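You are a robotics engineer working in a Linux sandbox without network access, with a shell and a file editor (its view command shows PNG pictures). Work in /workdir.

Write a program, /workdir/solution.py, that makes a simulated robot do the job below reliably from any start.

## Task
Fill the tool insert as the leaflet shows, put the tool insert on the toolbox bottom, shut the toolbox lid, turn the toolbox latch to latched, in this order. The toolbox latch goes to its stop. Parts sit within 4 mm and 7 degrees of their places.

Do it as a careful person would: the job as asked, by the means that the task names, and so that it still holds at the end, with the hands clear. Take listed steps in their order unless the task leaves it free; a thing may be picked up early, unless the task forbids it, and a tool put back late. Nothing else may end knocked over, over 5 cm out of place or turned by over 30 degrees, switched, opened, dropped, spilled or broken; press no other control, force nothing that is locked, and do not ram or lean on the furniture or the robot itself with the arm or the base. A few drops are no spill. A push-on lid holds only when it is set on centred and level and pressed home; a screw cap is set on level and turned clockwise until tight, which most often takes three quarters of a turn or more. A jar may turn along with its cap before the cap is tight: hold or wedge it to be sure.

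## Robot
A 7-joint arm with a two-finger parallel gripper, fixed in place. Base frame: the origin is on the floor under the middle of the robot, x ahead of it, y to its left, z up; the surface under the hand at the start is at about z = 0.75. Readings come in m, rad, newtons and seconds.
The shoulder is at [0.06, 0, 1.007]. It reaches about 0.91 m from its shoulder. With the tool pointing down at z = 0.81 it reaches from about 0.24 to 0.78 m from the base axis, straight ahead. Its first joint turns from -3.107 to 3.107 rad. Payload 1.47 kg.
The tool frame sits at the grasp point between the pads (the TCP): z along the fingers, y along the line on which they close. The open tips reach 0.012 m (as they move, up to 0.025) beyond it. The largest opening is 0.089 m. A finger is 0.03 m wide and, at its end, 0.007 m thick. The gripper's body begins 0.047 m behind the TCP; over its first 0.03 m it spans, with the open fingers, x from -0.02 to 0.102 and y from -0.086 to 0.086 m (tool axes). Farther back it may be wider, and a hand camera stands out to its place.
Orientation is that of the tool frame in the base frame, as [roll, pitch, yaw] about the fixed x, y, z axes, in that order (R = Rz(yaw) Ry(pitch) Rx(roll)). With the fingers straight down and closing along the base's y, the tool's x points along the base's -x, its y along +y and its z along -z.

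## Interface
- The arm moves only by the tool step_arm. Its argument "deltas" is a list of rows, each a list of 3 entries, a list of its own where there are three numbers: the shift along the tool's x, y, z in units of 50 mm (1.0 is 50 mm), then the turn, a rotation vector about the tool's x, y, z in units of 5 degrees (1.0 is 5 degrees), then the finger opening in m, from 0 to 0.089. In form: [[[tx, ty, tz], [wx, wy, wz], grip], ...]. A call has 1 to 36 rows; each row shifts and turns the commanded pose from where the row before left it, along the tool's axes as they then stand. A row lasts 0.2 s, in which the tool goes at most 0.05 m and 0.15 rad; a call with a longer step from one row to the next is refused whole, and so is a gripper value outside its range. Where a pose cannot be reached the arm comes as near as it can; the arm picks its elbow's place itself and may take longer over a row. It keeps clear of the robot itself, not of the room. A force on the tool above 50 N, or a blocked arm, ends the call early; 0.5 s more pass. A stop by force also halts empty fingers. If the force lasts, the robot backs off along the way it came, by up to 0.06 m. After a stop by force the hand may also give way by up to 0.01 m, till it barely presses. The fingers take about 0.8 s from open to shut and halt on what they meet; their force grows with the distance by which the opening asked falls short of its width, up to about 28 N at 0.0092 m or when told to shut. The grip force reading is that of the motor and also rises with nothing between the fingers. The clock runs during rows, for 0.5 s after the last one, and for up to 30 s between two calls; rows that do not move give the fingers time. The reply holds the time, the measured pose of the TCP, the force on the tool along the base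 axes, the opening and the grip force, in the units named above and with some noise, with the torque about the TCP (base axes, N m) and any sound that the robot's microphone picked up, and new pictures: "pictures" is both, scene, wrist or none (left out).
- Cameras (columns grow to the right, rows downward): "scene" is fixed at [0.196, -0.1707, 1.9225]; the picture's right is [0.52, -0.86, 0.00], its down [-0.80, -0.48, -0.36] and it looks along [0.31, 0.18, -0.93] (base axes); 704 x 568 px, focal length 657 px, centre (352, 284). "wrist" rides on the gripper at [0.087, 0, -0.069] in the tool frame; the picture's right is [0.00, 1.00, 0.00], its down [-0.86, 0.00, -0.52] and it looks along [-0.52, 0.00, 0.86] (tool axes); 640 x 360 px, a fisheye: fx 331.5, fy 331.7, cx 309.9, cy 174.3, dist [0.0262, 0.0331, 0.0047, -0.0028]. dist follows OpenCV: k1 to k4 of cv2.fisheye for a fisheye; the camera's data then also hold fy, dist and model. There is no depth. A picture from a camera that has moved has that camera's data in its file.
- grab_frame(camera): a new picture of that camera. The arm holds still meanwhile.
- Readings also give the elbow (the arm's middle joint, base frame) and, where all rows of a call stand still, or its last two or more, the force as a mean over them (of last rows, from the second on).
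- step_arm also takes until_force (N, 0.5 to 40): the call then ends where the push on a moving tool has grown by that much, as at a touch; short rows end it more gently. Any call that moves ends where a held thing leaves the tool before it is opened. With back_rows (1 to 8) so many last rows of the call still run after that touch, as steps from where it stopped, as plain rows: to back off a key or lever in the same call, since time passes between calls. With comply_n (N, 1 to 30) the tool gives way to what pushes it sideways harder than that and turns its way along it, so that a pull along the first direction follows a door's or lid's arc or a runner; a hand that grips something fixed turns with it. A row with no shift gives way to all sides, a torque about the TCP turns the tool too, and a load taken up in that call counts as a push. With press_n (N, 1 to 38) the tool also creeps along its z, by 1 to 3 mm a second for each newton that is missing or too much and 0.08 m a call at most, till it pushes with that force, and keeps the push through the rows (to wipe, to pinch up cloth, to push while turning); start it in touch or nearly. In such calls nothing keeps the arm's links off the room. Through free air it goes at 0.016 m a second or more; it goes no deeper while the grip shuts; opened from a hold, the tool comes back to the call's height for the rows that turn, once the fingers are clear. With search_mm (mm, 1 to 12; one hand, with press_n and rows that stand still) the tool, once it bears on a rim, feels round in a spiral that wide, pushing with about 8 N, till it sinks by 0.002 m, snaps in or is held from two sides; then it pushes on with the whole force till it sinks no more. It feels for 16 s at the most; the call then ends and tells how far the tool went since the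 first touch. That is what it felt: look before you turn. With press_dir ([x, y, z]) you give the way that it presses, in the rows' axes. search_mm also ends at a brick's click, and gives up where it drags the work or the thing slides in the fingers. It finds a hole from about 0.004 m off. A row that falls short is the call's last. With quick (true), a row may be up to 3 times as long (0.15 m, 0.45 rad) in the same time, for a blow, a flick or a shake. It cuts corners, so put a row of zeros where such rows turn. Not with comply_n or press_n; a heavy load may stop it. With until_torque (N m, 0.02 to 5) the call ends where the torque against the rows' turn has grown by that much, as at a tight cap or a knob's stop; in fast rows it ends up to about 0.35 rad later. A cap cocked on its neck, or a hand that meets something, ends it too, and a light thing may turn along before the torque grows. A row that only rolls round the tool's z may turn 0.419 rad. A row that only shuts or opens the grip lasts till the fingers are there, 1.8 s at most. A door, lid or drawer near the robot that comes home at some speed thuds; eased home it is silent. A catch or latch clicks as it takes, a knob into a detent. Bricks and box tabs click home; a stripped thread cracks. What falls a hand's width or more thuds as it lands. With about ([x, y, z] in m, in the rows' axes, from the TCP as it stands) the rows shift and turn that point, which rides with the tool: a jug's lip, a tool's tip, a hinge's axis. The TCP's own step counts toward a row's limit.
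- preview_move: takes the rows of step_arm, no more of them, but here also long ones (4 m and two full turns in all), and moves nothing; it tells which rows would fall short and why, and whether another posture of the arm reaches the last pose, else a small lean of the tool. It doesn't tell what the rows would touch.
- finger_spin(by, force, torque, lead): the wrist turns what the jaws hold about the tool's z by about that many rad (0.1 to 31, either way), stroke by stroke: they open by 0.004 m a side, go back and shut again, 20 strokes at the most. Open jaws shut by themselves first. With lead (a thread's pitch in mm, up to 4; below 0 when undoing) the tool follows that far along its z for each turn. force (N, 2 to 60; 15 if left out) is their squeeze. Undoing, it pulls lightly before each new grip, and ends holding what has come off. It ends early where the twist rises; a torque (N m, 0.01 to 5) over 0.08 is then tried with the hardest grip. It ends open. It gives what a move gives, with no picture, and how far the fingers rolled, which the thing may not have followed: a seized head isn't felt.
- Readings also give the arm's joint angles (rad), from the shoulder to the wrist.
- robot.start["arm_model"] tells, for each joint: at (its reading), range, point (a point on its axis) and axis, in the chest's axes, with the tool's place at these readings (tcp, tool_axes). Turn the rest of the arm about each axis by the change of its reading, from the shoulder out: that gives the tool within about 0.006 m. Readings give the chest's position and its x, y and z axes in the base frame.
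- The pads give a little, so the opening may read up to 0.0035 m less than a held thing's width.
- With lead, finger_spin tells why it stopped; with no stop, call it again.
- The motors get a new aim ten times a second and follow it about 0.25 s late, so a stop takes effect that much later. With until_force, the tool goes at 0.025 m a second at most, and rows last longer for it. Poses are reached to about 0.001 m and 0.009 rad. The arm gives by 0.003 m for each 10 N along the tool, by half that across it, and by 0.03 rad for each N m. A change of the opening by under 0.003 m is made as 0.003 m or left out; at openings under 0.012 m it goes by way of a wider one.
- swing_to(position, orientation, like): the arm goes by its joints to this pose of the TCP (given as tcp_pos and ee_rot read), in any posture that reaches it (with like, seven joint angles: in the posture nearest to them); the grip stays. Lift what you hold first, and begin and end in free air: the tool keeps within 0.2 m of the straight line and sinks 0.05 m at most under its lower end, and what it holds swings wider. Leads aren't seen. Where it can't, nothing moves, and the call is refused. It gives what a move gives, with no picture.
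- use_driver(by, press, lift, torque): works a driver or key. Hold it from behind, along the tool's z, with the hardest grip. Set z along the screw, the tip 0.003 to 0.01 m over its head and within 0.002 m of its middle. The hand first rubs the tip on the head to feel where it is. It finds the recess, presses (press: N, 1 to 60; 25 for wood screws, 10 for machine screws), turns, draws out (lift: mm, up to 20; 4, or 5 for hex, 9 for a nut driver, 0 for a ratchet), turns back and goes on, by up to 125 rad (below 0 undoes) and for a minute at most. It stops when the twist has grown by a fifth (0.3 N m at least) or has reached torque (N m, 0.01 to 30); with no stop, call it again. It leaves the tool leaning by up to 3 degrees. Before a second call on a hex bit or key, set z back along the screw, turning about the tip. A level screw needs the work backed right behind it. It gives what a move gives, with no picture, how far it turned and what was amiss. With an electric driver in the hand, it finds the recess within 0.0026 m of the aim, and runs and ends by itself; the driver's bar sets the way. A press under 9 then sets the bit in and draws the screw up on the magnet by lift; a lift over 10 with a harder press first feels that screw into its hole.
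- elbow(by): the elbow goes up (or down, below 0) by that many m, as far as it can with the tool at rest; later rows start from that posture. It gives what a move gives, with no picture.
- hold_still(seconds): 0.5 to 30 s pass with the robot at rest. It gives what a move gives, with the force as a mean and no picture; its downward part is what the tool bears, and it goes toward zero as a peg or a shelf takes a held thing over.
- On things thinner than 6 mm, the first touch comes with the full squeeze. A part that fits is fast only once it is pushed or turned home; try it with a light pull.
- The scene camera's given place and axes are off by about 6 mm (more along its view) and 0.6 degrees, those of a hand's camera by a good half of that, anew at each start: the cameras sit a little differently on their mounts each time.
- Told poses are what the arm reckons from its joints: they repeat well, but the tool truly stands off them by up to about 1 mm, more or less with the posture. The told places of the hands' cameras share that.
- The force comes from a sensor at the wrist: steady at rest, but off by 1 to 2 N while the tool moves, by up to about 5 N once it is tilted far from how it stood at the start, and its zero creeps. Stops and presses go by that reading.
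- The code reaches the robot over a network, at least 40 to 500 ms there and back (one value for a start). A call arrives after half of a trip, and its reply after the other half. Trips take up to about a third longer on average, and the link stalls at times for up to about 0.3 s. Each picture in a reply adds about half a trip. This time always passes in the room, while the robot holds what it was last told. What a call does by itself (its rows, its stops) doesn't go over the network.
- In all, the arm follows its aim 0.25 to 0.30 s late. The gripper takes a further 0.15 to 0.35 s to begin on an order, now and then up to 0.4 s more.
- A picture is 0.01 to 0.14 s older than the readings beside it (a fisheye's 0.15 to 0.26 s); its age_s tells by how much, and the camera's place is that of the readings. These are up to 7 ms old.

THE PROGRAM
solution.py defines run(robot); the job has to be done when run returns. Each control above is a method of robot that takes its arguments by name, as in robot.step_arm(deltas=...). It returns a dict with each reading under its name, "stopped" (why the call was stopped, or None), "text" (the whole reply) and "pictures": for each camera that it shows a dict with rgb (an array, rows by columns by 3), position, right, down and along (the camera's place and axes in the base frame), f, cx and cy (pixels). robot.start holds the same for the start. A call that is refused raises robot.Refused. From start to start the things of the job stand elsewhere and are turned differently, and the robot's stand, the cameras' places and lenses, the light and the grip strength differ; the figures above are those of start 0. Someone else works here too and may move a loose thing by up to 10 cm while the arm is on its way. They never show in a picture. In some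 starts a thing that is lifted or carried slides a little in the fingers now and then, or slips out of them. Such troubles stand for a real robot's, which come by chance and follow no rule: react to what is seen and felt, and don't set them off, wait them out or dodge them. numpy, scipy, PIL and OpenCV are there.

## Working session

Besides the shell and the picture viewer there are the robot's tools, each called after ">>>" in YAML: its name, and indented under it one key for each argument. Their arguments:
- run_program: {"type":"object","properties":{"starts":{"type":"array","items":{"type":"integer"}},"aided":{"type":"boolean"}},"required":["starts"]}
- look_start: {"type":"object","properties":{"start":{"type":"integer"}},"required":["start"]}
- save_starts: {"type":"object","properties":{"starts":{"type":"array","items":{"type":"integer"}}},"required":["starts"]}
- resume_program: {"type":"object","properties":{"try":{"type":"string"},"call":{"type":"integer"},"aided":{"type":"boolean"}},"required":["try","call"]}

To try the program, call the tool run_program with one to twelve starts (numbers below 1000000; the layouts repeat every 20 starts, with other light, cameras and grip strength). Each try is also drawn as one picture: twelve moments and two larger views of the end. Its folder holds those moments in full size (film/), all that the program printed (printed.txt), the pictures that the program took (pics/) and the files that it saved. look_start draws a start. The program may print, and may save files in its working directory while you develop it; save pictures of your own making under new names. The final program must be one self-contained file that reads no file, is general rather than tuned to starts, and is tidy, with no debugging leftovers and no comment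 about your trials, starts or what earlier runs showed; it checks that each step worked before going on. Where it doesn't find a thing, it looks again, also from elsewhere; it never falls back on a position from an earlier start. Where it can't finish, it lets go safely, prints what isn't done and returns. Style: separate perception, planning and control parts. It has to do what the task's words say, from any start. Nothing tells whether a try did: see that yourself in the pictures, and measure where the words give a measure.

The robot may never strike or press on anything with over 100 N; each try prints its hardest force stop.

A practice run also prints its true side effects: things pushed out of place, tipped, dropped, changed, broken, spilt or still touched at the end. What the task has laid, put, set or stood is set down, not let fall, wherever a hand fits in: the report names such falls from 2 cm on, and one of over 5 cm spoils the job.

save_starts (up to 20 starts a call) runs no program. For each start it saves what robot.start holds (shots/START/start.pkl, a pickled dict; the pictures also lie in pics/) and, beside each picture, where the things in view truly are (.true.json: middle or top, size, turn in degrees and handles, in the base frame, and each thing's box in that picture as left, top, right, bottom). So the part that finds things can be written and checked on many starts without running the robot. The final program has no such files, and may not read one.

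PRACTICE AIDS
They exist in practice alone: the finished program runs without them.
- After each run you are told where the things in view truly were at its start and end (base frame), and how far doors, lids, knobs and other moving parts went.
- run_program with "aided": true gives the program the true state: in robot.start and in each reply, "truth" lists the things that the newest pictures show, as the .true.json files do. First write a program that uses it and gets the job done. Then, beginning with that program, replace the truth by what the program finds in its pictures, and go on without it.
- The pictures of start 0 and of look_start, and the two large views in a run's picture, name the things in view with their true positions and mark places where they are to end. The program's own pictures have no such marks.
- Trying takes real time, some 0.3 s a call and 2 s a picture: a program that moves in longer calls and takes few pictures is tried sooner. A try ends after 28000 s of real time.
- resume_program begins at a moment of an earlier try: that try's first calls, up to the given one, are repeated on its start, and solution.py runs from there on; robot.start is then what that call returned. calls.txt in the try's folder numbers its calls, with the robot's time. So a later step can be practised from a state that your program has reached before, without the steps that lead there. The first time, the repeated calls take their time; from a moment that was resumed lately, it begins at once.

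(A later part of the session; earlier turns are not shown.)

```bash
cd /workdir; cat src/c_planning.py
```

```text
# ======================================================================================
# Planning
# ======================================================================================

class Kinematics:
    """The arm's joints, from the model that the robot gives of itself."""
    LEVER = 150.0           # mm that count as much as one radian of the tool's turn
    STRAIGHT_ELBOW = 0.47

    def __init__(self, start):
        model = start["arm_model"]
        chest = frame(np.transpose(start["chest axes"]), 1000 * np.array(start["chest position"]))
        tool_axes = Rotation.from_matrix(np.transpose(model["tool_axes"])).as_matrix()
        self.given_at = np.array(model["at"])
        self.points = apply(chest, 1000 * np.array(model["point"]))
        self.axes = unit(np.array(model["axis"]) @ chest[:3, :3].T)
        self.tool = chest @ frame(tool_axes, 1000 * np.array(model["tcp"]))
        self.low, self.high = np.array(model["range"]).T
        self.low[3] = self.STRAIGHT_ELBOW
        self.shoulder = self.points[0]

    def forward(self, joints):
        """The tool's pose, and a point and the direction of each joint's axis."""
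        rotation, offset = np.eye(3), np.zeros(3)
        points, axes = [], []
        for point, axis, angle in zip(self.points, self.axes, joints - self.given_at):
            points.append(rotation @ point + offset)
            axes.append(rotation @ axis)
            rotation = rotation @ cv2.Rodrigues(axis * angle)[0]
            offset = points[-1] - rotation @ point
        return frame(rotation, offset) @ self.tool, np.array(points), np.array(axes)

    def _miss(self, joints, goal):
        tool, points, axes = self.forward(joints)
        miss = np.r_[goal[:3, 3] - tool[:3, 3], self.LEVER * turn_vector(goal[:3, :3] @ tool[:3, :3].T)]
        return miss, np.c_[np.cross(axes, tool[:3, 3] - points), self.LEVER * axes].T

    def bearing(self, point):
        return np.arctan2(point[1] - self.shoulder[1], point[0] - self.shoulder[0])

    def margin(self, joints):
        return min(np.min(joints - self.low), np.min(self.high - joints))

    def may_reach(self, goal):
        """A quick test that rules out goals far out of reach."""
        return norm(apply(goal, (0, 0, -247)) - self.shoulder) < 740

    def nearest(self, goal, joints, swivel):
        """Joints near the given ones that come closest to the goal, and by how much they miss it."""
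        joints = np.array(joints, float)
        for _ in range(40):
            miss, jacobian = self._miss(joints, goal)
            liked = np.clip(joints, self.low + 0.2, self.high - 0.2)
            weights = np.where(liked == joints, 0.0, 400.0)
            liked[2], weights[2] = swivel, 0.3
            step = np.linalg.solve(jacobian.T @ jacobian + np.diag(weights + 0.05),
                                   jacobian.T @ miss + weights * (liked - joints))
            joints += step * min(1.0, 0.35 / (np.abs(step).max() + 1e-9))
            if np.abs(step).max() < 1e-3:
                break
        return joints, norm(self._miss(joints, goal)[0])

    def solve(self, goal, swivel=0.0):
        """An elbow-up posture for the goal, clear of the joints' limits, or None."""
        bearing = self.bearing(goal[:3, 3])
        spin = wrap(bearing - np.arctan2(goal[0, 1], -goal[1, 1]))
        found = []
        for last in (spin, spin - np.copysign(2 * np.pi, spin)):
            if abs(last) < np.pi + 0.3:
                joints, miss = self.nearest(goal, (bearing, 0.5, swivel, 1.8, 0.0, 1.3, last), swivel)
                if miss < 0.5 and self.margin(joints) > 0.13 and abs(joints[2] - swivel) < 0.9:
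                    found.append(joints)
        return min(found, key=lambda joints: abs(joints[2] - swivel), default=None)

    def follow(self, joints, poses):
        """The postures that straight moves through these poses lead to, or None."""
        path = []
        for pose in poses:
            for _ in range(30):
                miss, jacobian = self._miss(joints, pose)
                if norm(miss) < 0.3:
                    break
                step = jacobian.T @ np.linalg.solve(jacobian @ jacobian.T + 25 * np.eye(6), miss)
                joints = joints + step * min(1.0, 0.1 / np.abs(step).max())
            if norm(miss) > 0.3 or self.margin(joints) < 0.05:
                return None
            path.append(joints)
        return path


def spheres_at(points, radius):
    return np.c_[points, np.broadcast_to(radius, len(points))]


def moved(pose, spheres):
    return spheres_at(apply(pose, spheres[:, :3]), spheres[:, 3])


def box_surface(bounds, spacing, faces=(0, 1, 2)):
    """Points on those of the box's faces that are square to these axes."""
    points = lattice(*(np.linspace(a, b, int(np.ceil((b - a) / spacing)) + 1) for a, b in bounds.T))
    return points[((points == bounds[0]) | (points == bounds[1]))[:, faces].any(axis=1)]


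def box_top(bounds, spacing):
    return box_surface(box(*bounds.T[:2], bounds[[1, 1], 2]), spacing)


@functools.cache
def spheres_of(thing):
    """Spheres that stand for the thing in its own frame; the large things are padded."""
    if thing.is_socket:
        ring = np.roll(circle(12), 1, axis=1) * (thing.width / 2 - 1)
        return spheres_at(np.vstack([ring + (x, 0, 0) for x in (-11.5, 0, 11.5)]), 1.0)
    if thing in SCREWDRIVERS:
        along = np.arange(thing.profile[0, 0] + 3, thing.profile[-1, 0], 4.0)
        return spheres_at(lattice(along, [0], [0]), thing.radius(along) + 0.3)
    if thing is INSERT:
        pegs = [(*socket.seat[:2, 3], PEG_HEIGHT - 2.5, 2.5) for socket in SOCKETS]
        points = np.vstack([box_top(b, 4.0) for b in INSERT_BOXES] + [box_top(PLATE, 6.0)])
        return np.vstack([spheres_at(points, 0.0), pegs])
    if thing is BOARD:
        return spheres_at(box_top(BOARD_SLAB + [[-3, -3, 0], [3, 3, 0]], 5.0), 0.0)
    if thing is LEAFLET:
        return spheres_at(apply(LEAFLET_LEAN, box_top(LEAFLET_CARD, 20.0)), 10.0)
    is_open = thing is OPEN_TOOLBOX
    points = [box_surface(BOX_BODY, 20.0, (0, 1)), apply(lid_pose(LID_OPEN * is_open), box_surface(LID_BODY, 20.0))]
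    return spheres_at(np.vstack(points + [box_surface(OPEN_TRAY, 20.0)] * is_open), 10.0)


def box_distance(points, boxes):
    """Signed distances from each box to each point."""
    boxes = np.asarray(boxes)[:, None]
    beyond = np.maximum(boxes[:, :, 0] - points, points - boxes[:, :, 1])
    return norm(np.maximum(beyond, 0), axis=-1) + np.minimum(beyond.max(axis=-1), 0)


def hand_clearance(hand, gap, obstacles, within=45.0):
    """The least distance of the hand from the obstacles, up to `within`."""
    boxes = np.array(hand_boxes(gap))
    local = moved(inv(hand), obstacles)
    pad = within + local[:, 3:]
    local = local[((local[:, :3] > boxes.min(axis=(0, 1)) - pad) & (local[:, :3] < boxes.max(axis=(0, 1)) + pad)).all(1)]
    return (box_distance(local[:, :3], boxes) - local[:, 3]).min(initial=within)


def sphere_clearance(spheres, obstacles):
    distances = cdist(spheres[:, :3], obstacles[:, :3]) - spheres[:, 3:] - obstacles[:, 3]
    return min(distances.min(initial=np.inf), (spheres[:, 2] - spheres[:, 3]).min() - TABLE)


def lowest_point(hand, gap):
    return apply(hand, corners(hand_boxes(gap)))[:, 2].min()


class Scene(dict):
    """The pose at which each thing was last seen."""

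    def __init__(self):
        super().__init__()
        self.seated = set()         # the parts that ride in the insert
        self.free_spots = []

    def group(self, thing):
        return [thing, *self.seated] if thing is INSERT else [thing]

    def place(self, thing, pose):
        """Set the thing's pose, and move along what rides in it."""
        for rider in self.group(thing)[1:]:
            self[rider] = pose @ inv(self[thing]) @ self[rider]
        self[thing] = pose

    def known(self, *without):
        return [(thing, pose) for thing, pose in self.items() if thing not in without]

    def spheres(self, things):
        return np.vstack([np.zeros((0, 4))] + [moved(self[thing], spheres_of(thing)) for thing in things])

    def obstacles(self, without=None):
        return self.spheres([thing for thing in self if thing not in self.group(without)])


# ---- Ways to hold things and places to put them

HOVER = 70.0
OPEN_TO_TAKE = 9.0
OPEN_TO_LEAVE = 4.0
STRAIGHT_DOWN = np.array([(0, 0, HOVER), (0, 0, 25), (0, 0, 0)])
UNDER_THE_HANDLE = np.array([(-6, 0, HOVER), (-6, 0, 25), (-6, 0, 17), (0, 0, 13), (0, 0, 0)])
PAST_THE_TRAY = np.array([(-3.5, 0, 150), (-3.5, 0, 100), (-3.5, 0, 62), (0, 0, 46), (0, 0, 0)])


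@dataclass
class Errand:
    """A thing's way from where it is to one of several places."""
    thing: Thing
    holds: list             # (cost, the thing's pose in the hand)
    places: list            # (cost, the thing's pose on the carrier)
    carrier: Thing = None   # None for the table
    way_in: np.ndarray = None       # offsets from the place, along the carrier's axes, from the hover down


def hold(pose, point, hand, gap, depth):
    """How a thing at this pose lies in a hand, turned so, whose lowest corner is `depth` under the point."""
    hand = shift(*point) @ hand @ shift(z=-finger_tip(gap))
    return inv(shift(z=point[2] - depth - lowest_point(hand, gap)) @ hand) @ pose


def level_holds(part, pitches, slides):
    """Holds across a part that lies along the x axis."""
    pose = frame(part.rests[-1][:3, :3])
    depths = {min(8.0, part.width / 2 - spare) for spare in (2.0, 3.5)} | {3.5}
    return [(abs(pitch / 10) ** 1.5 + (slide / 8) ** 2 + 2 * (max(depths) - depth) ** 0.5 + 0.5 * (heading == 0),
             hold(pose, apply(pose, (part.grip_at + slide, 0, 0)), hand_pose(heading, pitch * DEG), part.width, depth))
            for heading, pitch, slide, depth in itertools.product((0, np.pi), pitches, slides, depths)]


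def upright_holds(socket):
    pose = axis_pose((0, 0, 0), 0.0, np.pi / 2)
    return [((pitch / 10) ** 2 + (slide / 6) ** 2 + (15 - depth) / 3,
             hold(pose, (slide, 0, 12.5), hand_pose(0.0, pitch * DEG), socket.width, depth))
            for pitch, slide, depth in itertools.product((0, -10, 10, 20), (0, -6, 6, 10), (15.0, 11.0))]


def tilting_hold(socket):
    """A hold that leaves the hand clear of the table with the socket lying, and with it standing hex end up."""
    return [(0.0, hold(np.eye(4), (-1.5, 0, 0), hand_pose(np.pi, 55 * DEG), socket.width, socket.width / 2 - 1.5))]


def handle_holds():
    return [(abs(pitch) / 10, hold(np.eye(4), HANDLE.mean(axis=0), hand_pose(heading, pitch * DEG), INSERT.width, 12.0))
            for heading, pitch in itertools.product((np.pi / 2, -np.pi / 2), (0, -10, 10, 20))]


def pinched(part, held):
    """The pose that a part takes once the flat pads have drawn its axis into their middle plane."""
    axis = unit(held[:3, 0] * (1, 0, 1))
    side = np.array([0.0, 1.0 if part.is_socket else np.sign(held[1, 1]), 0.0])
    return frame(np.c_[axis, side, np.cross(axis, side)], held[:3, 3] * (1, 0, 1))


def stances(thing, pose, rolls=(0,)):
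    """The pose, turned about the thing's axis in the ways that leave it the same, with their costs."""
    if thing.is_socket and stands(pose):
        return [(0.0, pose @ turn(x=spin)) for spin in np.arange(0, 360, 15) * DEG]
    return [(3 * (roll / 10) ** 2, pose @ turn(x=roll * DEG)) for roll in rolls]


def seat_errand(part):
    holds = upright_holds(part) if part.is_socket else level_holds(part, (0, -10, 10, -20, 20, 30), (0, -8, 8))
    return Errand(part, holds, stances(part, part.seat), INSERT, UNDER_THE_HANDLE if part is TESTER else STRAIGHT_DOWN)


def stow_errand():
    places = [(0.0, shift(2.5, 0, BOX_FLOOR + 3.5) @ turn(z=side * np.pi / 2)) for side in (1, -1)]
    return Errand(INSERT, handle_holds(), places, OPEN_TOOLBOX, PAST_THE_TRAY)


# ---- The hand's paths at the lid and the latch, in the toolbox's frame

def on_lid_tab(angle):
    """The hand as it pinches the lid's tab; it pitches so as to stay clear of the lid and the table."""
    radius = np.interp(angle, (105 * DEG, LID_OPEN), (148.7, 149.5))
    pitch = np.interp(angle, (0, 65 * DEG, LID_OPEN), (80 * DEG, 100 * DEG, 45 * DEG))
    return shift(*apply(lid_pose(angle), (-radius, 0, 4.5))) @ hand_pose(0.0, pitch) @ shift(12.5, 0, -21.5)


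def drawn_back(hand, distance):
    return hand @ shift(z=-distance)


def latch_lift():
    """The pinch that swings the hanging latch out."""
    pinch = shift(*apply(turn(y=8 * DEG), (0, 0, -24))) @ hand_pose(0.0, 70 * DEG) @ shift(-4, 0, -18)
    return [shift(*LATCH_PIVOT) @ turn(y=angle * DEG) @ pinch for angle in range(0, 61, 3)]


def latch_push():
    """The path on which the shut fingers push the latch up from below."""
    return [shift(*LATCH_PIVOT) @ shift(x, 0, z) @ hand_pose(0.0, 70 * DEG) @ shift(-15.5, 0, -25)
            for x, z in ((-55, -29), (-12, -29), (-13, -22), (-14, -15), (-17, -5), (-18, 4))]


def latch_twist():
    """The pinch that twists the latch over its catch to its stop, without pushing the box."""
    pinch = shift(z=12) @ hand_pose(0.0, 4 * DEG) @ shift(-15.5, 0, -24.5)
    return [shift(*LATCH_PIVOT) @ turn(y=-angle * DEG) @ pinch for angle in range(47, -8, -2)]


class Planner:
    def __init__(self, kinematics, scene):
        self.kinematics = kinematics
        self.scene = scene

    def arm_clearance(self, joints, obstacles):
        tool, points, _ = self.kinematics.forward(joints)
        wrist = apply(tool, lattice([0], [0], (-170, -210, -247)))
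        return sphere_clearance(spheres_at(np.vstack([wrist, np.linspace(points[5], points[3], 9)]), 48.0), obstacles)

    def clearance(self, joints, gap, obstacles, load=None):
        """Least distance of the arm, the hand and what it holds from all else."""
        hand = self.kinematics.forward(joints)[0]
        least = min(hand_clearance(hand, gap, obstacles), lowest_point(hand, gap) - TABLE,
                    self.arm_clearance(joints, obstacles))
        return least if load is None else min(least, sphere_clearance(moved(hand, load), obstacles))

    def posture(self, poses, obstacles, swivel=0.0):
        """Joints for the first pose from which straight moves lead through the others, or None."""
        joints = self.kinematics.solve(poses[0], swivel)
        path = None if joints is None else self.kinematics.follow(joints, poses)
        return joints if path is not None and all(self.arm_clearance(q, obstacles) > 5 for q in path) else None

    def easy_postures(self, poses, obstacles):
        """Postures for the first pose from which straight moves lead through the others, the easiest first."""
        rated = []
        for swivel in (0.0, 0.3, -0.3, 0.6, -0.6, 0.9, -0.9):
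            joints = self.posture(poses, obstacles, swivel)
            if joints is not None:
                path = self.kinematics.follow(joints, poses)
                margin = min(0.45, *map(self.kinematics.margin, path))
                rated.append((0.02 * np.abs(np.diff(path, axis=0)).sum() + 0.05 * abs(swivel) - margin, joints))
        return [joints for _, joints in sorted(rated, key=lambda option: option[0])]

    def route(self, start, goal, gap, held=None):
        """Postures to go through from start to goal, as low as is safe."""
        obstacles, load = self.scene.obstacles(without=held), None
        ends = [self.kinematics.forward(q)[0] for q in (start, goal)]
        if held is not None:
            load = moved(inv(ends[0]), self.scene.spheres(self.scene.group(held)))
            load = load[::len(load) // 250 + 1]
        at_ends = [self.clearance(q, gap, obstacles, load) for q in (start, goal)]

        def raised(joints, level):
            hand = self.kinematics.forward(joints)[0]
            inward = unit((self.kinematics.shoulder - hand[:3, 3]) * (1, 1, 0))
            for retreat in (0, 25, 50, 100) if level > hand[2, 3] + 5 else ():
                above = shift(*(retreat * inward + (level - hand[2, 3]) * UP)) @ hand
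                found, miss = self.kinematics.nearest(above, joints, joints[2])
                if miss < 1 and self.kinematics.margin(found) > 0.1:
                    return found
            return joints

        def spare_room(postures):
            """Clearance beyond what is asked: 25 mm, less close to the two ends."""
            least = np.inf
            for a, b in zip(postures, postures[1:]):
                for joints in np.linspace(a, b, int(np.abs((b - a) * (8, 8, 5, 5, 3, 3, 2)).max() * 4) + 3)[1:]:
                    hand = self.kinematics.forward(joints)[0]
                    asked = min(25.0, *(room - 3 + 0.15 * norm((hand - end)[:2, 3])
                                        for room, end in zip(at_ends, ends)))
                    least = min(least, self.clearance(joints, gap, obstacles, load) - asked)
                    if least < -20:
                        return least
            return least

        options = []
        for level in (0, 840, 870, 910, 960, 1020, 1080, 1150):
            postures = [start, raised(start, level), raised(goal, level), goal]
            postures = [start] + [b for a, b in zip(postures, postures[1:]) if a is not b]
            options.append((spare_room(postures), level, postures[1:]))
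            if options[-1][0] >= 0:
                break
        return max(options, key=lambda option: option[:2])[2]

    def level_carry(self, start, postures, held):
        """The hand's poses on a route, set so that the thing held in this way stays level."""
        poses = []
        for a, b in zip([start, *postures], postures):
            for joints in np.linspace(a, b, int(np.abs(b - a).max() / 0.15) + 2)[1:]:
                poses.append(level_frame(self.kinematics.forward(joints)[0] @ held) @ inv(held))
        return poses

    def viewpoint(self, target, distance, headings, pitches, gap, held=None):
        """The first hand pose and posture from which the camera can safely look at the target, or None."""
        obstacles = self.scene.obstacles(without=held)
        for heading, pitch in itertools.product(headings, pitches):
            hand = hand_pose(heading, pitch * DEG)
            hand[:3, 3] = target - apply(hand, CAMERA_AT + distance * CAMERA_LOOKS)
            if hand_clearance(hand, gap, obstacles) > 20 and lowest_point(hand, gap) > TABLE + 35:
                joints = self.posture([hand], obstacles)
                if joints is not None:
                    return hand, joints
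        return None

    def carrier_pose(self, errand):
        return self.scene[errand.carrier] if errand.carrier else np.eye(4)

    def way_in(self, errand, place, held):
        """The hand's poses from the hover down to the place."""
        return [self.carrier_pose(errand) @ shift(*offset) @ place @ inv(held) for offset in errand.way_in]

    def way_to_grasp(self, thing, grasp):
        """The hand's poses from the hover down to this grasp, which is given in the thing's frame."""
        return [shift(*offset) @ self.scene[thing] @ grasp for offset in STRAIGHT_DOWN]

    @staticmethod
    def _crowding(way, gap, obstacles):
        """The cost of coming down this way, by how little room it leaves."""
        room = np.inf if lowest_point(way[-1], gap) > TABLE + 1 else 0.0
        for hand in way[::-1]:
            if room >= 0.3:
                room = min(room, hand_clearance(hand, gap, obstacles, within=3.5))
        return np.inf if room < 0.3 else 0.8 * (3.5 - room) ** 2

    def _cheapest(self, options, gap, obstacles, limit=np.inf):
        """Of the (cost, choice, way), the (cost with crowding, choice) that is least and in reach, or None."""
        rated = [(cost + self._crowding(way, gap, obstacles), choice, way) for cost, choice, way in options
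                 if cost < limit and self.kinematics.may_reach(way[-1])]
        for cost, choice, way in sorted(rated, key=lambda option: option[0]):
            if cost < limit and self.posture(way, obstacles) is not None:
                return cost, choice
        return None

    def place_for(self, errand, held, limit=np.inf):
        """The (cost, place) that suits a thing held so, or None."""
        options = [(cost, place, self.way_in(errand, place, held)) for cost, place in errand.places]
        return self._cheapest(options, errand.thing.width + OPEN_TO_LEAVE, self.scene.obstacles(errand.thing), limit)

    def grasp_for(self, errand):
        """The best grasp, in the thing's frame, from which the errand can be done, or None."""
        thing, best, least = errand.thing, None, np.inf
        pose, obstacles = self.scene[thing], self.scene.obstacles(thing)
        for cost, held in sorted(errand.holds, key=lambda option: option[0]):
            grasps = [(extra, stance @ inv(held)) for extra, stance in
                      stances(thing, pose, (0,) if thing is INSERT else (0, -5, 5, -10, 10, -15, 15))]
            options = [(extra, inv(pose) @ hand, self.way_to_grasp(thing, inv(pose) @ hand)) for extra, hand in grasps]
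            take = self._cheapest(options, thing.width + OPEN_TO_TAKE, obstacles, least - cost)
            put = take and self.place_for(errand, held, least - cost - take[0])
            if put:
                best, least = take[1], cost + take[0] + put[0]
        return best

    def table_errand(self, part, holds, rest):
        """To a free spot of the table, standing or lying square to the arm as this rest tells."""
        others = self.scene.obstacles(part)
        spots = [spot for spot in self.scene.free_spots if cdist([spot], others[:, :3]).min() > 90]
        places = []
        for spot in sorted(spots, key=lambda spot: norm(spot - self.scene[part][:3, 3]))[:3]:
            for side in (1,) if stands(rest) else (1, -1):
                places += stances(part, shift(*spot[:2]) @ turn(z=self.kinematics.bearing(spot) + side * np.pi / 2) @ rest)
        return Errand(part, holds, places, None, STRAIGHT_DOWN)
```

```bash
cd /workdir; cat src/d_control.py src/e_job.py
```

```text
# ======================================================================================
# Control
# ======================================================================================

class Arm:
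    """Moves the hand and keeps the latest readings."""
    MAX_ROWS = 36

    def __init__(self, robot):
        self.robot = robot
        self.heard = ""
        self._read(robot.start)
        self.aim = self.pose
        self.opening = min(self.gap, 89.0)

    def _read(self, reply):
        rotation = Rotation.from_euler("xyz", reply["ee_rot"]).as_matrix()
        self.pose = frame(rotation, 1000 * np.array(reply["tcp_pos"]))
        self.joints = np.array(reply["joint angles"])
        self.gap = 1000 * reply["finger_gap"]
        self.stopped = reply["stopped"]
        self.heard += str(reply.get("heard", ""))
        return reply

    def _row(self, step=np.eye(4)):
        return [(step[:3, 3] / 50).tolist(), (turn_vector(step) / (5 * DEG)).tolist(), self.opening / 1000]

    def _rows(self, poses):
        return [self._row(inv(a) @ b) for a, b in zip(poses, poses[1:])]

    def _send(self, rows, pictures="none", **options):
        return self._read(self.robot.step_arm(deltas=rows, pictures=pictures, **options))

    def can_follow(self, poses):
        """Whether the robot expects to get through these poses from where it is."""
        return "short" not in self.robot.preview_move(deltas=self._rows([self.aim, *poses]))["text"]

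    def move(self, *poses, step=20.0, turn_step=5 * DEG, **options):
        """Go straight through the poses, at most `step` a row. Tells whether the hand got there."""
        points = [self.aim]
        for pose in poses:
            start = points[-1]
            way, twist = pose[:3, 3] - start[:3, 3], turn_vector(inv(start) @ pose)
            count = max(1, int(np.ceil(max(norm(way) / step, norm(twist) / turn_step) - 1e-6)))
            points += [shift(*way * i / count) @ start @ turn(*twist * i / count) for i in range(1, count + 1)]
        for first in range(0, len(points) - 1, self.MAX_ROWS):
            stretch = points[first:first + self.MAX_ROWS + 1]
            self._send(self._rows(stretch), **options)
            off = inv(stretch[-1]) @ self.pose
            if self.stopped or norm(off[:3, 3]) > 6 or norm(turn_vector(off)) > 4 * DEG:
                self.aim = self.pose
                return False
            self.aim = stretch[-1]
        return True

    def settle(self, point, within=0.25):
        """Correct what is left of the hand's error, so that this point of the hand is where it is meant to be."""
        for _ in range(4):
            miss = (apply(self.aim, point) - apply(self.pose, point)) * (1, 1, 0)
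            if norm(miss) < within:
                return
            self._send([self._row(shift(*miss @ self.aim[:3, :3])), self._row()])

    def feel_for_hole(self, radius, force):
        """Press straight down and feel round until what the hand holds sinks."""
        self._send([self._row()] * 5, press_n=force, search_mm=radius, press_dir=(-self.aim[2, :3]).tolist())
        self.aim = self.pose

    def swing(self, pose, joints):
        """Go by the joints to this pose in this posture. Tells whether the hand got there."""
        try:
            self._read(self.robot.swing_to(position=(pose[:3, 3] / 1000).tolist(),
                                           orientation=Rotation.from_matrix(pose[:3, :3]).as_euler("xyz").tolist(),
                                           like=joints.tolist()))
        except self.robot.Refused:
            return False
        arrived = not self.stopped and norm((self.pose - pose)[:3, 3]) < 8
        self.aim = pose if arrived else self.pose
        return arrived

    def fingers(self, opening):
        self.opening = float(opening)
        self._send([self._row()] * 4)

    def look(self):
        """A picture of the wrist camera with the hand at rest."""
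        return self._send([self._row()] * 3, pictures="wrist")["pictures"]["wrist"]


# ======================================================================================
# The job
# ======================================================================================

class Setback(Exception):
    """A step didn't work."""


class NoWay(Setback):
    """The arm has no way to a pose."""


class Worker:
    """The robot's skills: it travels, finds things, and takes and puts them."""
    SIDES = np.array([0, 25, -25, 50, -50, 80, -80, 120, -120, 180]) * DEG

    def __init__(self, robot):
        self.arm, self.camera, self.scene = Arm(robot), Camera(), Scene()
        self.kinematics = Kinematics(robot.start)
        self.planner = Planner(self.kinematics, self.scene)
        self.errand = None      # the errand of the thing in the hand
        self.held = None        # that thing's pose in the hand

    @property
    def carried(self):
        return self.errand and self.errand.thing

    def on_table(self, bearing, radius):
        return (self.kinematics.shoulder + apply(turn(z=bearing), (radius, 0, 0))) * (1, 1, 0) + TABLE * UP

    # ---- Travelling

    def feel_load(self):
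        """Note where the thing in the hand now is, or that it has slipped out."""
        thing = self.carried
        if thing:
            self.scene.place(thing, self.arm.pose @ self.held)
            if self.arm.gap < 0.45 * thing.width:
                self.errand = None
                self.scene.place(thing, shift(*self.arm.pose[:2, 3]) @ turn(z=heading_of(self.scene[thing])) @ thing.rests[0])
                raise Setback(f"the {thing.name} slipped out of the fingers")

    def move(self, *poses, **options):
        arrived = self.arm.move(*poses, **options)
        self.feel_load()
        if not arrived:
            raise Setback("the hand was stopped on its way")

    def lower(self, *poses, step=3.0):
        self.move(*poses, step=step, turn_step=1.5 * DEG, until_force=5)

    def swing(self, hand, joints, halvings=2):
        start = self.arm.joints
        arrived = self.arm.swing(hand, joints)
        self.feel_load()
        if not arrived:
            if self.arm.stopped:
                raise Setback("the arm was stopped on its way")
            if not halvings:
                raise NoWay("the arm couldn't swing over")
            middle = (start + joints) / 2
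            self.swing(self.kinematics.forward(middle)[0], middle, halvings - 1)
            self.swing(hand, joints, halvings - 1)

    def travel(self, hand, joints):
        if joints is None:
            raise NoWay("the place is out of reach")
        route = self.planner.route(self.arm.joints, joints, self.arm.gap, self.carried)
        if self.carried is INSERT:
            self.move(*self.planner.level_carry(self.arm.joints, route, self.held)[:-1], hand, step=14, turn_step=4 * DEG)
            return
        for stop in route:
            self.swing(hand if stop is joints else self.kinematics.forward(stop)[0], stop)

    # ---- Finding things

    def look(self):
        view = View(self.arm.look(), self.camera, self.arm.pose, self.arm.gap)
        self.feel_load()
        return view

    def look_at(self, target, distance, heading, pitches):
        """A view of the target from about this side, or None if there is no safe one."""
        found = self.planner.viewpoint(target, distance, heading + self.SIDES, pitches, self.arm.gap, self.carried)
        try:
            self.travel(*found or (None, None))
        except NoWay:
            return None
        return self.look()

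    def close_view(self, thing, side):
        """A view from one of two sides that together tell the thing's pose well."""
        pose = self.scene[thing]
        target, heading = pose[:3, 3], heading_of(pose)
        if thing is OPEN_TOOLBOX:
            return self.look_at(apply(pose, (45, 0, 115)), 290, heading, (31, 20, 45) if side > 0 else (65, 55, 45))
        if thing is SHUT_TOOLBOX:
            return self.look_at(apply(pose, (-40, 0, 100)), 280, heading, (45, 55, 31) if side > 0 else (75, 65, 55))
        if thing.is_socket and not stands(pose):
            return self.look_at(target, 160, heading + (side < 0) * np.pi, (-10, 0, 10))
        if thing.is_socket:
            return self.look_at(target, 170, self.kinematics.bearing(target) + side * 70 * DEG, (5, 15, 25))
        return self.look_at(target, 230 if thing is INSERT else 190, heading + side * 90 * DEG, (10, 20, 31))

    def sight(self, thing, view, target, span):
        """Find the thing in the view: where it was last seen, else up to `span` from the target."""
        known = self.scene.known(thing)
        fit = track(thing, self.scene[thing], [view], (4, 4, 0, 0, 0, 0.1), 8, known) if thing in self.scene else None
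        if fit is None or fit.score < 0.85:
            known = self.scene.known(*self.scene.group(thing))
            fits = [fit, detect(thing, [view], square_around(target, span), known)]
            fit = max(filter(None, fits), key=lambda fit: fit.score, default=None)
        if fit:
            self.scene.place(thing, fit.pose)
        return fit is not None

    def sight_neighbours(self, thing, view):
        target = self.scene[thing][:3, 3]
        for part in PARTS:
            if part not in (thing, self.carried, *self.scene.seated):
                if norm(self.scene[part][:3, 3] - target) < 110 if part in self.scene else part.is_socket == thing.is_socket:
                    self.sight(part, view, target, 120)

    def measure(self, thing):
        """Fit the thing in two close views. Returns them, or None if they don't show it."""
        target = self.scene[thing][:3, 3]
        first = self.close_view(thing, 1)
        if first is None or not self.sight(thing, first, target, 130):
            return None
        self.sight_neighbours(thing, first)
        views = [first, self.close_view(thing, -1) or first]
        pose, known = self.scene[thing], self.scene.known(thing)
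        is_part, lies = isinstance(thing, Part), not stands(pose)
        fit = track(thing, pose, views, (6, 6, 6 * is_part, 0, 0.1 * (is_part and lies), 0.2 * lies), 10, known)
        resting = fit and is_part and rested(thing, fit.pose, known)
        if isinstance(resting, np.ndarray) and not self.in_seat(thing, fit.pose):
            fit = track(thing, resting, views, (3, 3, 0, 0, 0, 0.1 * lies), 4, known)
        if fit is None:
            return None
        self.scene.place(thing, fit.pose)
        return views

    def find(self, thing):
        """Measure the thing where it was last seen; failing that, look for it round there and all over the table."""
        targets = [self.on_table(bearing * DEG, radius) for bearing in range(-110, 71, 30) for radius in (440, 680)]
        if thing in self.scene:
            views = self.measure(thing)
            if views:
                return views
            last = self.scene[thing][:3, 3]
            targets = [last] + sorted(targets, key=lambda target: norm(target - last))
        distance = 300 if isinstance(thing, Part) else 450
        for target in targets:
            view = self.look_at(target, distance, self.kinematics.bearing(target), (31, 45, 20))
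            views = view and self.sight(thing, view, target, 0.8 * distance) and self.measure(thing)
            if views:
                return views
        raise Setback(f"the {thing.name} can't be found")

    def keep_up_with(self, thing, view):
        """Correct the thing's pose by a view on the way to it."""
        pose = self.scene[thing]
        fit = track(thing, pose, [view], (3, 3, 0, 0, 0, 0.05 * (not stands(pose))), 6, self.scene.known(thing))
        if fit is None:
            raise Setback(f"the {thing.name} isn't where it was")
        self.scene.place(thing, fit.pose)

    def in_seat(self, part, pose):
        distance, angle = apart(pose, self.scene[INSERT] @ part.seat)
        return distance < 3.2 and angle < 5 * DEG

    # ---- Taking and putting

    def take(self, errand, grasp):
        thing = errand.thing
        self.scene.seated.discard(thing)
        self.arm.fingers(thing.width + OPEN_TO_TAKE)
        way = self.planner.way_to_grasp(thing, grasp)
        self.travel(way[0], self.planner.posture(way, self.scene.obstacles(thing)))
        for stage in range(1, len(way)):
            self.keep_up_with(thing, self.look())
            way = self.planner.way_to_grasp(thing, grasp)
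            self.lower(way[stage], step=4.0 if stage == 1 else 1.5)
        self.arm.settle((0, 0, finger_tip(thing.width)), within=0.5)
        self.arm.fingers(0)
        if not thing.width - 5.5 < self.arm.gap < thing.width + 2:
            raise Setback(f"the fingers didn't get hold of the {thing.name}")
        self.errand, self.held = errand, inv(self.arm.pose) @ self.scene[thing]
        if thing is not INSERT:
            self.held = pinched(thing, self.held)
        self.check_hold(self.look(), resting=True)
        self.move(*way[-2::-1], step=6.0)

    def check_hold(self, view, resting=False):
        """See how the thing now lies in the fingers."""
        thing = self.carried
        pads = self.arm.pose @ shift(z=finger_tip(thing.width) - 5)
        leeway = (1.5, 0.4, 0.3, 0.01, 0.01, 0.02) if resting else (2, 0.4, 2, 0.01, 0.05, 0.02)
        fit = track(thing, self.scene[thing], [view], leeway, 6, self.scene.known(thing), pads)
        if fit:
            self.held = inv(self.arm.pose) @ fit.pose
            self.feel_load()

    def put(self):
        errand, thing = self.errand, self.carried
        found = self.planner.place_for(errand, self.held)
        if found is None:
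            raise Setback(f"the {thing.name} can't be put in its place as it is held")
        place = found[1]
        way = self.planner.way_in(errand, place, self.held)
        self.travel(way[0], self.planner.posture(way, self.scene.obstacles(thing)))
        for stage in (0, 1):
            if stage:
                self.lower(way[1], step=4.0)
            view = self.look()
            self.check_hold(view)
            if errand.carrier:
                self.keep_up_with(errand.carrier, view)
            way = self.planner.way_in(errand, place, self.held)
        self.lower(*way[1:-1], shift(z=13) @ way[-1], step=1.5)
        self.arm.settle(apply(self.held, (-12.5 * thing.is_socket, 0, 0)))
        self.touch_down(way[-1])
        if self.arm.pose[2, 3] > way[-1][2, 3] + 4 and thing.is_socket and errand.carrier:
            self.arm.feel_for_hole(3, 8)
        self.feel_load()
        if self.arm.pose[2, 3] > way[-1][2, 3] + 4:
            raise Setback(f"the {thing.name} didn't go down into its place")
        self.let_go()
        self.move(*way[-2::-1], step=6.0)

    def touch_down(self, hand):
        self.arm.move(shift(z=-3) @ hand, step=0.6, until_force=3.5)
        self.feel_load()

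    def let_go(self):
        self.arm.fingers(self.carried.width + OPEN_TO_LEAVE)
        self.errand = None

    def back_off(self):
        """Come free after a setback: open what holds nothing, and go up."""
        if not self.carried:
            self.arm.fingers(max(self.arm.opening, min(self.arm.gap + 8, 89)))
        lift = TABLE + 90 - lowest_point(self.arm.aim, self.arm.gap)
        if lift > 0:
            self.arm.move(shift(z=lift) @ self.arm.aim, step=5.0, until_force=10)


class Job(Worker):
    """The task's steps, each with its check."""

    def attempt(self, step, *things, tries=5):
        """Repeat a step until it tells that it is done."""
        trouble = "it didn't stay in its place"
        for _ in range(tries):
            try:
                if step(*things):
                    return
            except Setback as setback:
                trouble = setback
                print("Setback:", setback)
                self.back_off()
        raise Setback(trouble)

    def survey(self):
        """Look over the table from high up, and find the large things and the screwdrivers."""
        shots = []
        for bearings in ((30, -5, -40, -70), (-105, 65), (100, -140)):
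            for bearing in np.array(bearings) * DEG:
                self.travel(*self.planner.viewpoint(self.on_table(bearing, 560), 470, [bearing], [31], self.arm.gap))
                shots.append((self.arm.look(), self.camera, self.arm.pose, self.arm.gap))
            self.camera.balance([shot[0] for shot in shots[:3]])
            views, area = [View(*shot) for shot in shots], square_around(self.kinematics.shoulder, 900)
            self.scene.clear()
            for thing, cell in ((OPEN_TOOLBOX, 8), (LEAFLET, 8), (INSERT, 4), (BOARD, 4)):
                score, pose = search(thing, thing.rests[0], views, area, cell, self.scene.known())[0]
                if score > 0.5:
                    self.scene[thing] = pose
            if INSERT in self.scene and OPEN_TOOLBOX in self.scene:
                break
        else:
            raise Setback("the tool insert and the open toolbox can't both be found")
        self.overview = views
        return True

    def calibrate(self):
        """Learn how the camera sits on the hand, from views of the insert from four sides."""
        target = self.scene[INSERT][:3, 3]
        view = self.look_at(target, 300, self.kinematics.bearing(target), (31, 20))
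        if view is None or not self.sight(INSERT, view, target, 150):
            raise Setback("the tool insert can't be found")
        pose = self.scene[INSERT]
        views = [self.look_at(apply(pose, (60, 0, 0)), 190, heading_of(pose) + side * DEG, (15, 0, 25))
                 for side in (-90, 0, 90, 180)]
        fit = fit_outline(INSERT, pose, list(filter(None, views)), (20, 20, 0.5, 0, 0, 0.3), 14,
                          mount_leeway=(4, 4, 4, 0.01, 0.01, 0.01))
        if min(fit.support) < 0.65:
            self.camera.mount = np.eye(4)
            raise Setback("the views of the tool insert don't agree")
        self.scene[INSERT] = shift(z=pose[2, 3] - fit.pose[2, 3]) @ fit.pose
        return True

    def take_stock(self):
        """Note roughly where the parts are, and where the table is free."""
        for part in SCREWDRIVERS:
            fit = detect(part, self.overview, square_around(self.on_table(-40 * DEG, 520), 480), self.scene.known())
            if fit:
                self.scene[part] = fit.pose
        target = self.scene.get(BOARD, self.scene[INSERT])[:3, 3]
        view = self.look_at(target, 220, self.kinematics.bearing(target), (10, 20, 31))
        for part in SOCKETS if view else ():
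            self.sight(part, view, target, 150)
        spots = [self.on_table(bearing * DEG, radius) for bearing in range(-72, 61, 6) for radius in (480, 550)]
        self.scene.free_spots = bare_table(self.overview, spots)
        return True

    def errands_for(self, part, views):
        """What may be done next to bring the part to its seat, in order of preference."""
        to_table = functools.partial(self.planner.table_errand, part)
        if not part.is_socket:
            return [seat_errand(part), to_table(seat_errand(part).holds, part.rests[0])]
        if stands(self.scene[part]):
            return [seat_errand(part), to_table(upright_holds(part), part.rests[0])]
        lay = to_table(level_holds(part, (0, -15, 15, 30), (0, -6, 6)), part.rests[1])
        pose = hex_first(part, self.scene[part], views, self.scene.known(part))
        if pose is None:
            return [lay]
        self.scene[part] = pose
        return [to_table(tilting_hold(part), part.rests[0]), lay]

    def do_errand(self, errands):
        for errand in errands:
            grasp = self.planner.grasp_for(errand)
            if grasp is not None:
                self.take(errand, grasp)
                return self.put()
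        raise Setback(f"the {errands[0].thing.name} can't be got at")

    def check_seat(self, part, views):
        """Tell whether the views show the part in its seat, and note it."""
        self.scene.seated.discard(part)
        fit = track(part, self.scene[INSERT] @ part.seat, views, (3, 3, 1.5, 0, 0.03, 0.03), 6, self.scene.known(part))
        if fit and self.in_seat(part, fit.pose):
            self.scene[part] = fit.pose
            self.scene.seated.add(part)
        return part in self.scene.seated

    def seat(self, part):
        if self.carried:
            self.find(INSERT)
            self.put()
        else:
            views = self.find(part)
            if self.in_seat(part, self.scene[part]):
                self.scene.seated.add(part)
                return True
            self.do_errand(self.errands_for(part, views))
        if apart(self.scene[part], self.scene[INSERT] @ part.seat)[0] > 15:
            return False
        view = self.look()
        self.keep_up_with(INSERT, view)
        return self.check_seat(part, [view])

    def fill_insert(self):
        for part in PARTS:
            if part not in self.scene.seated:
                self.attempt(self.seat, part, tries=8)
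        views = self.find(INSERT)
        return all([self.check_seat(part, views) for part in PARTS])

    def stow_insert(self):
        if self.carried:
            self.put()
        else:
            self.find(OPEN_TOOLBOX)
            self.find(INSERT)
            self.do_errand([stow_errand()])
        view = self.look()
        self.keep_up_with(OPEN_TOOLBOX, view)
        self.keep_up_with(INSERT, view)
        offset = apply(inv(self.scene[OPEN_TOOLBOX]), self.scene[INSERT][:3, 3])
        return norm(offset[:2]) < 8 and offset[2] < BOX_FLOOR + 7

    def begin_at(self, toolbox, way):
        """Go to the beginning of a way, given in the toolbox's frame, in a posture that allows all of it."""
        poses = [self.scene[toolbox] @ hand for hand in way]
        for joints in self.planner.easy_postures(poses, self.scene.obstacles(toolbox)):
            self.travel(poses[0], joints)
            if self.arm.can_follow(poses[::len(poses) // 35 + 1][1:] + poses[-1:]):
                self.keep_up_with(toolbox, self.look())
                return
        raise Setback("the arm has no posture for this move")

    def along(self, toolbox, way, **options):
        self.move(*(self.scene[toolbox] @ hand for hand in way), **options)

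    def pinch(self, what, width, opening):
        self.arm.fingers(opening)
        if abs(self.arm.gap - width) > 3:
            raise Setback(f"the fingers didn't get hold of the {what}")

    def shut_lid(self):
        self.find(OPEN_TOOLBOX)
        arc = [on_lid_tab(angle * DEG) for angle in np.r_[np.arange(120, 5, -2.5), np.arange(5, -0.1, -0.5)]]
        self.arm.fingers(46)
        self.begin_at(OPEN_TOOLBOX, [drawn_back(arc[0], 45), *arc, drawn_back(arc[-1], 45)])
        self.along(OPEN_TOOLBOX, arc[:1], step=3.0, until_force=5)
        self.pinch("lid's tab", 33.5, 31)
        self.along(OPEN_TOOLBOX, arc[1:])
        self.arm.fingers(50)
        self.along(OPEN_TOOLBOX, [drawn_back(arc[-1], 45)], step=8.0)
        self.scene[SHUT_TOOLBOX] = self.scene.pop(OPEN_TOOLBOX)
        for thing in self.scene.group(INSERT):
            del self.scene[thing]
        self.scene.seated.clear()
        return True

    def turn_latch(self):
        self.find(SHUT_TOOLBOX)
        lift, push, twist = latch_lift(), latch_push(), latch_twist()
        lift_in, lift_out, twist_in, twist_out = (drawn_back(hand, 35) for hand in (lift[0], lift[-1], twist[0], twist[-1]))
        push_out = shift(-30, 0, -10) @ push[-1]
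        self.arm.fingers(50)
        self.begin_at(SHUT_TOOLBOX, [lift_in, *lift, lift_out, *push, push_out, twist_in, *twist, twist_out])
        along = functools.partial(self.along, SHUT_TOOLBOX)
        along(lift[:1], step=3.0, until_force=5)
        self.pinch("latch", 35, 33)
        along(lift[1:])
        self.arm.fingers(50)
        along([lift_out, shift(-25, 0, 0) @ lift_out, push[0]], step=10.0)
        self.arm.fingers(0)
        along(push[1:2], step=6.0)
        along(push[2:], step=2.0)
        along([push_out, twist_in], step=8.0)
        self.arm.fingers(50)
        self.look()
        along(twist[:1], step=3.0, until_force=5)
        self.pinch("latch", 35, 30)
        self.arm.heard = ""
        along(twist[1:])
        self.arm.fingers(50)
        along([twist_out], step=8.0)
        clicked = "click" in self.arm.heard
        self.find(SHUT_TOOLBOX)
        return clicked

    def run(self):
        steps = (("finding the things", self.survey), ("finding the things", self.calibrate),
                 ("finding the things", self.take_stock),
                 ("filling the tool insert", self.fill_insert), ("putting the insert into the toolbox", self.stow_insert),
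                 ("shutting the lid", self.shut_lid), ("latching the toolbox", self.turn_latch))
        for index, (name, step) in enumerate(steps):
            try:
                self.attempt(step, tries=2)
            except Setback as setback:
                print(f"Not done: {', '.join(dict.fromkeys(name for name, _ in steps[index:]))} ({setback}).")
                return
        print("Done.")


def run(robot):
    Job(robot).run()
```

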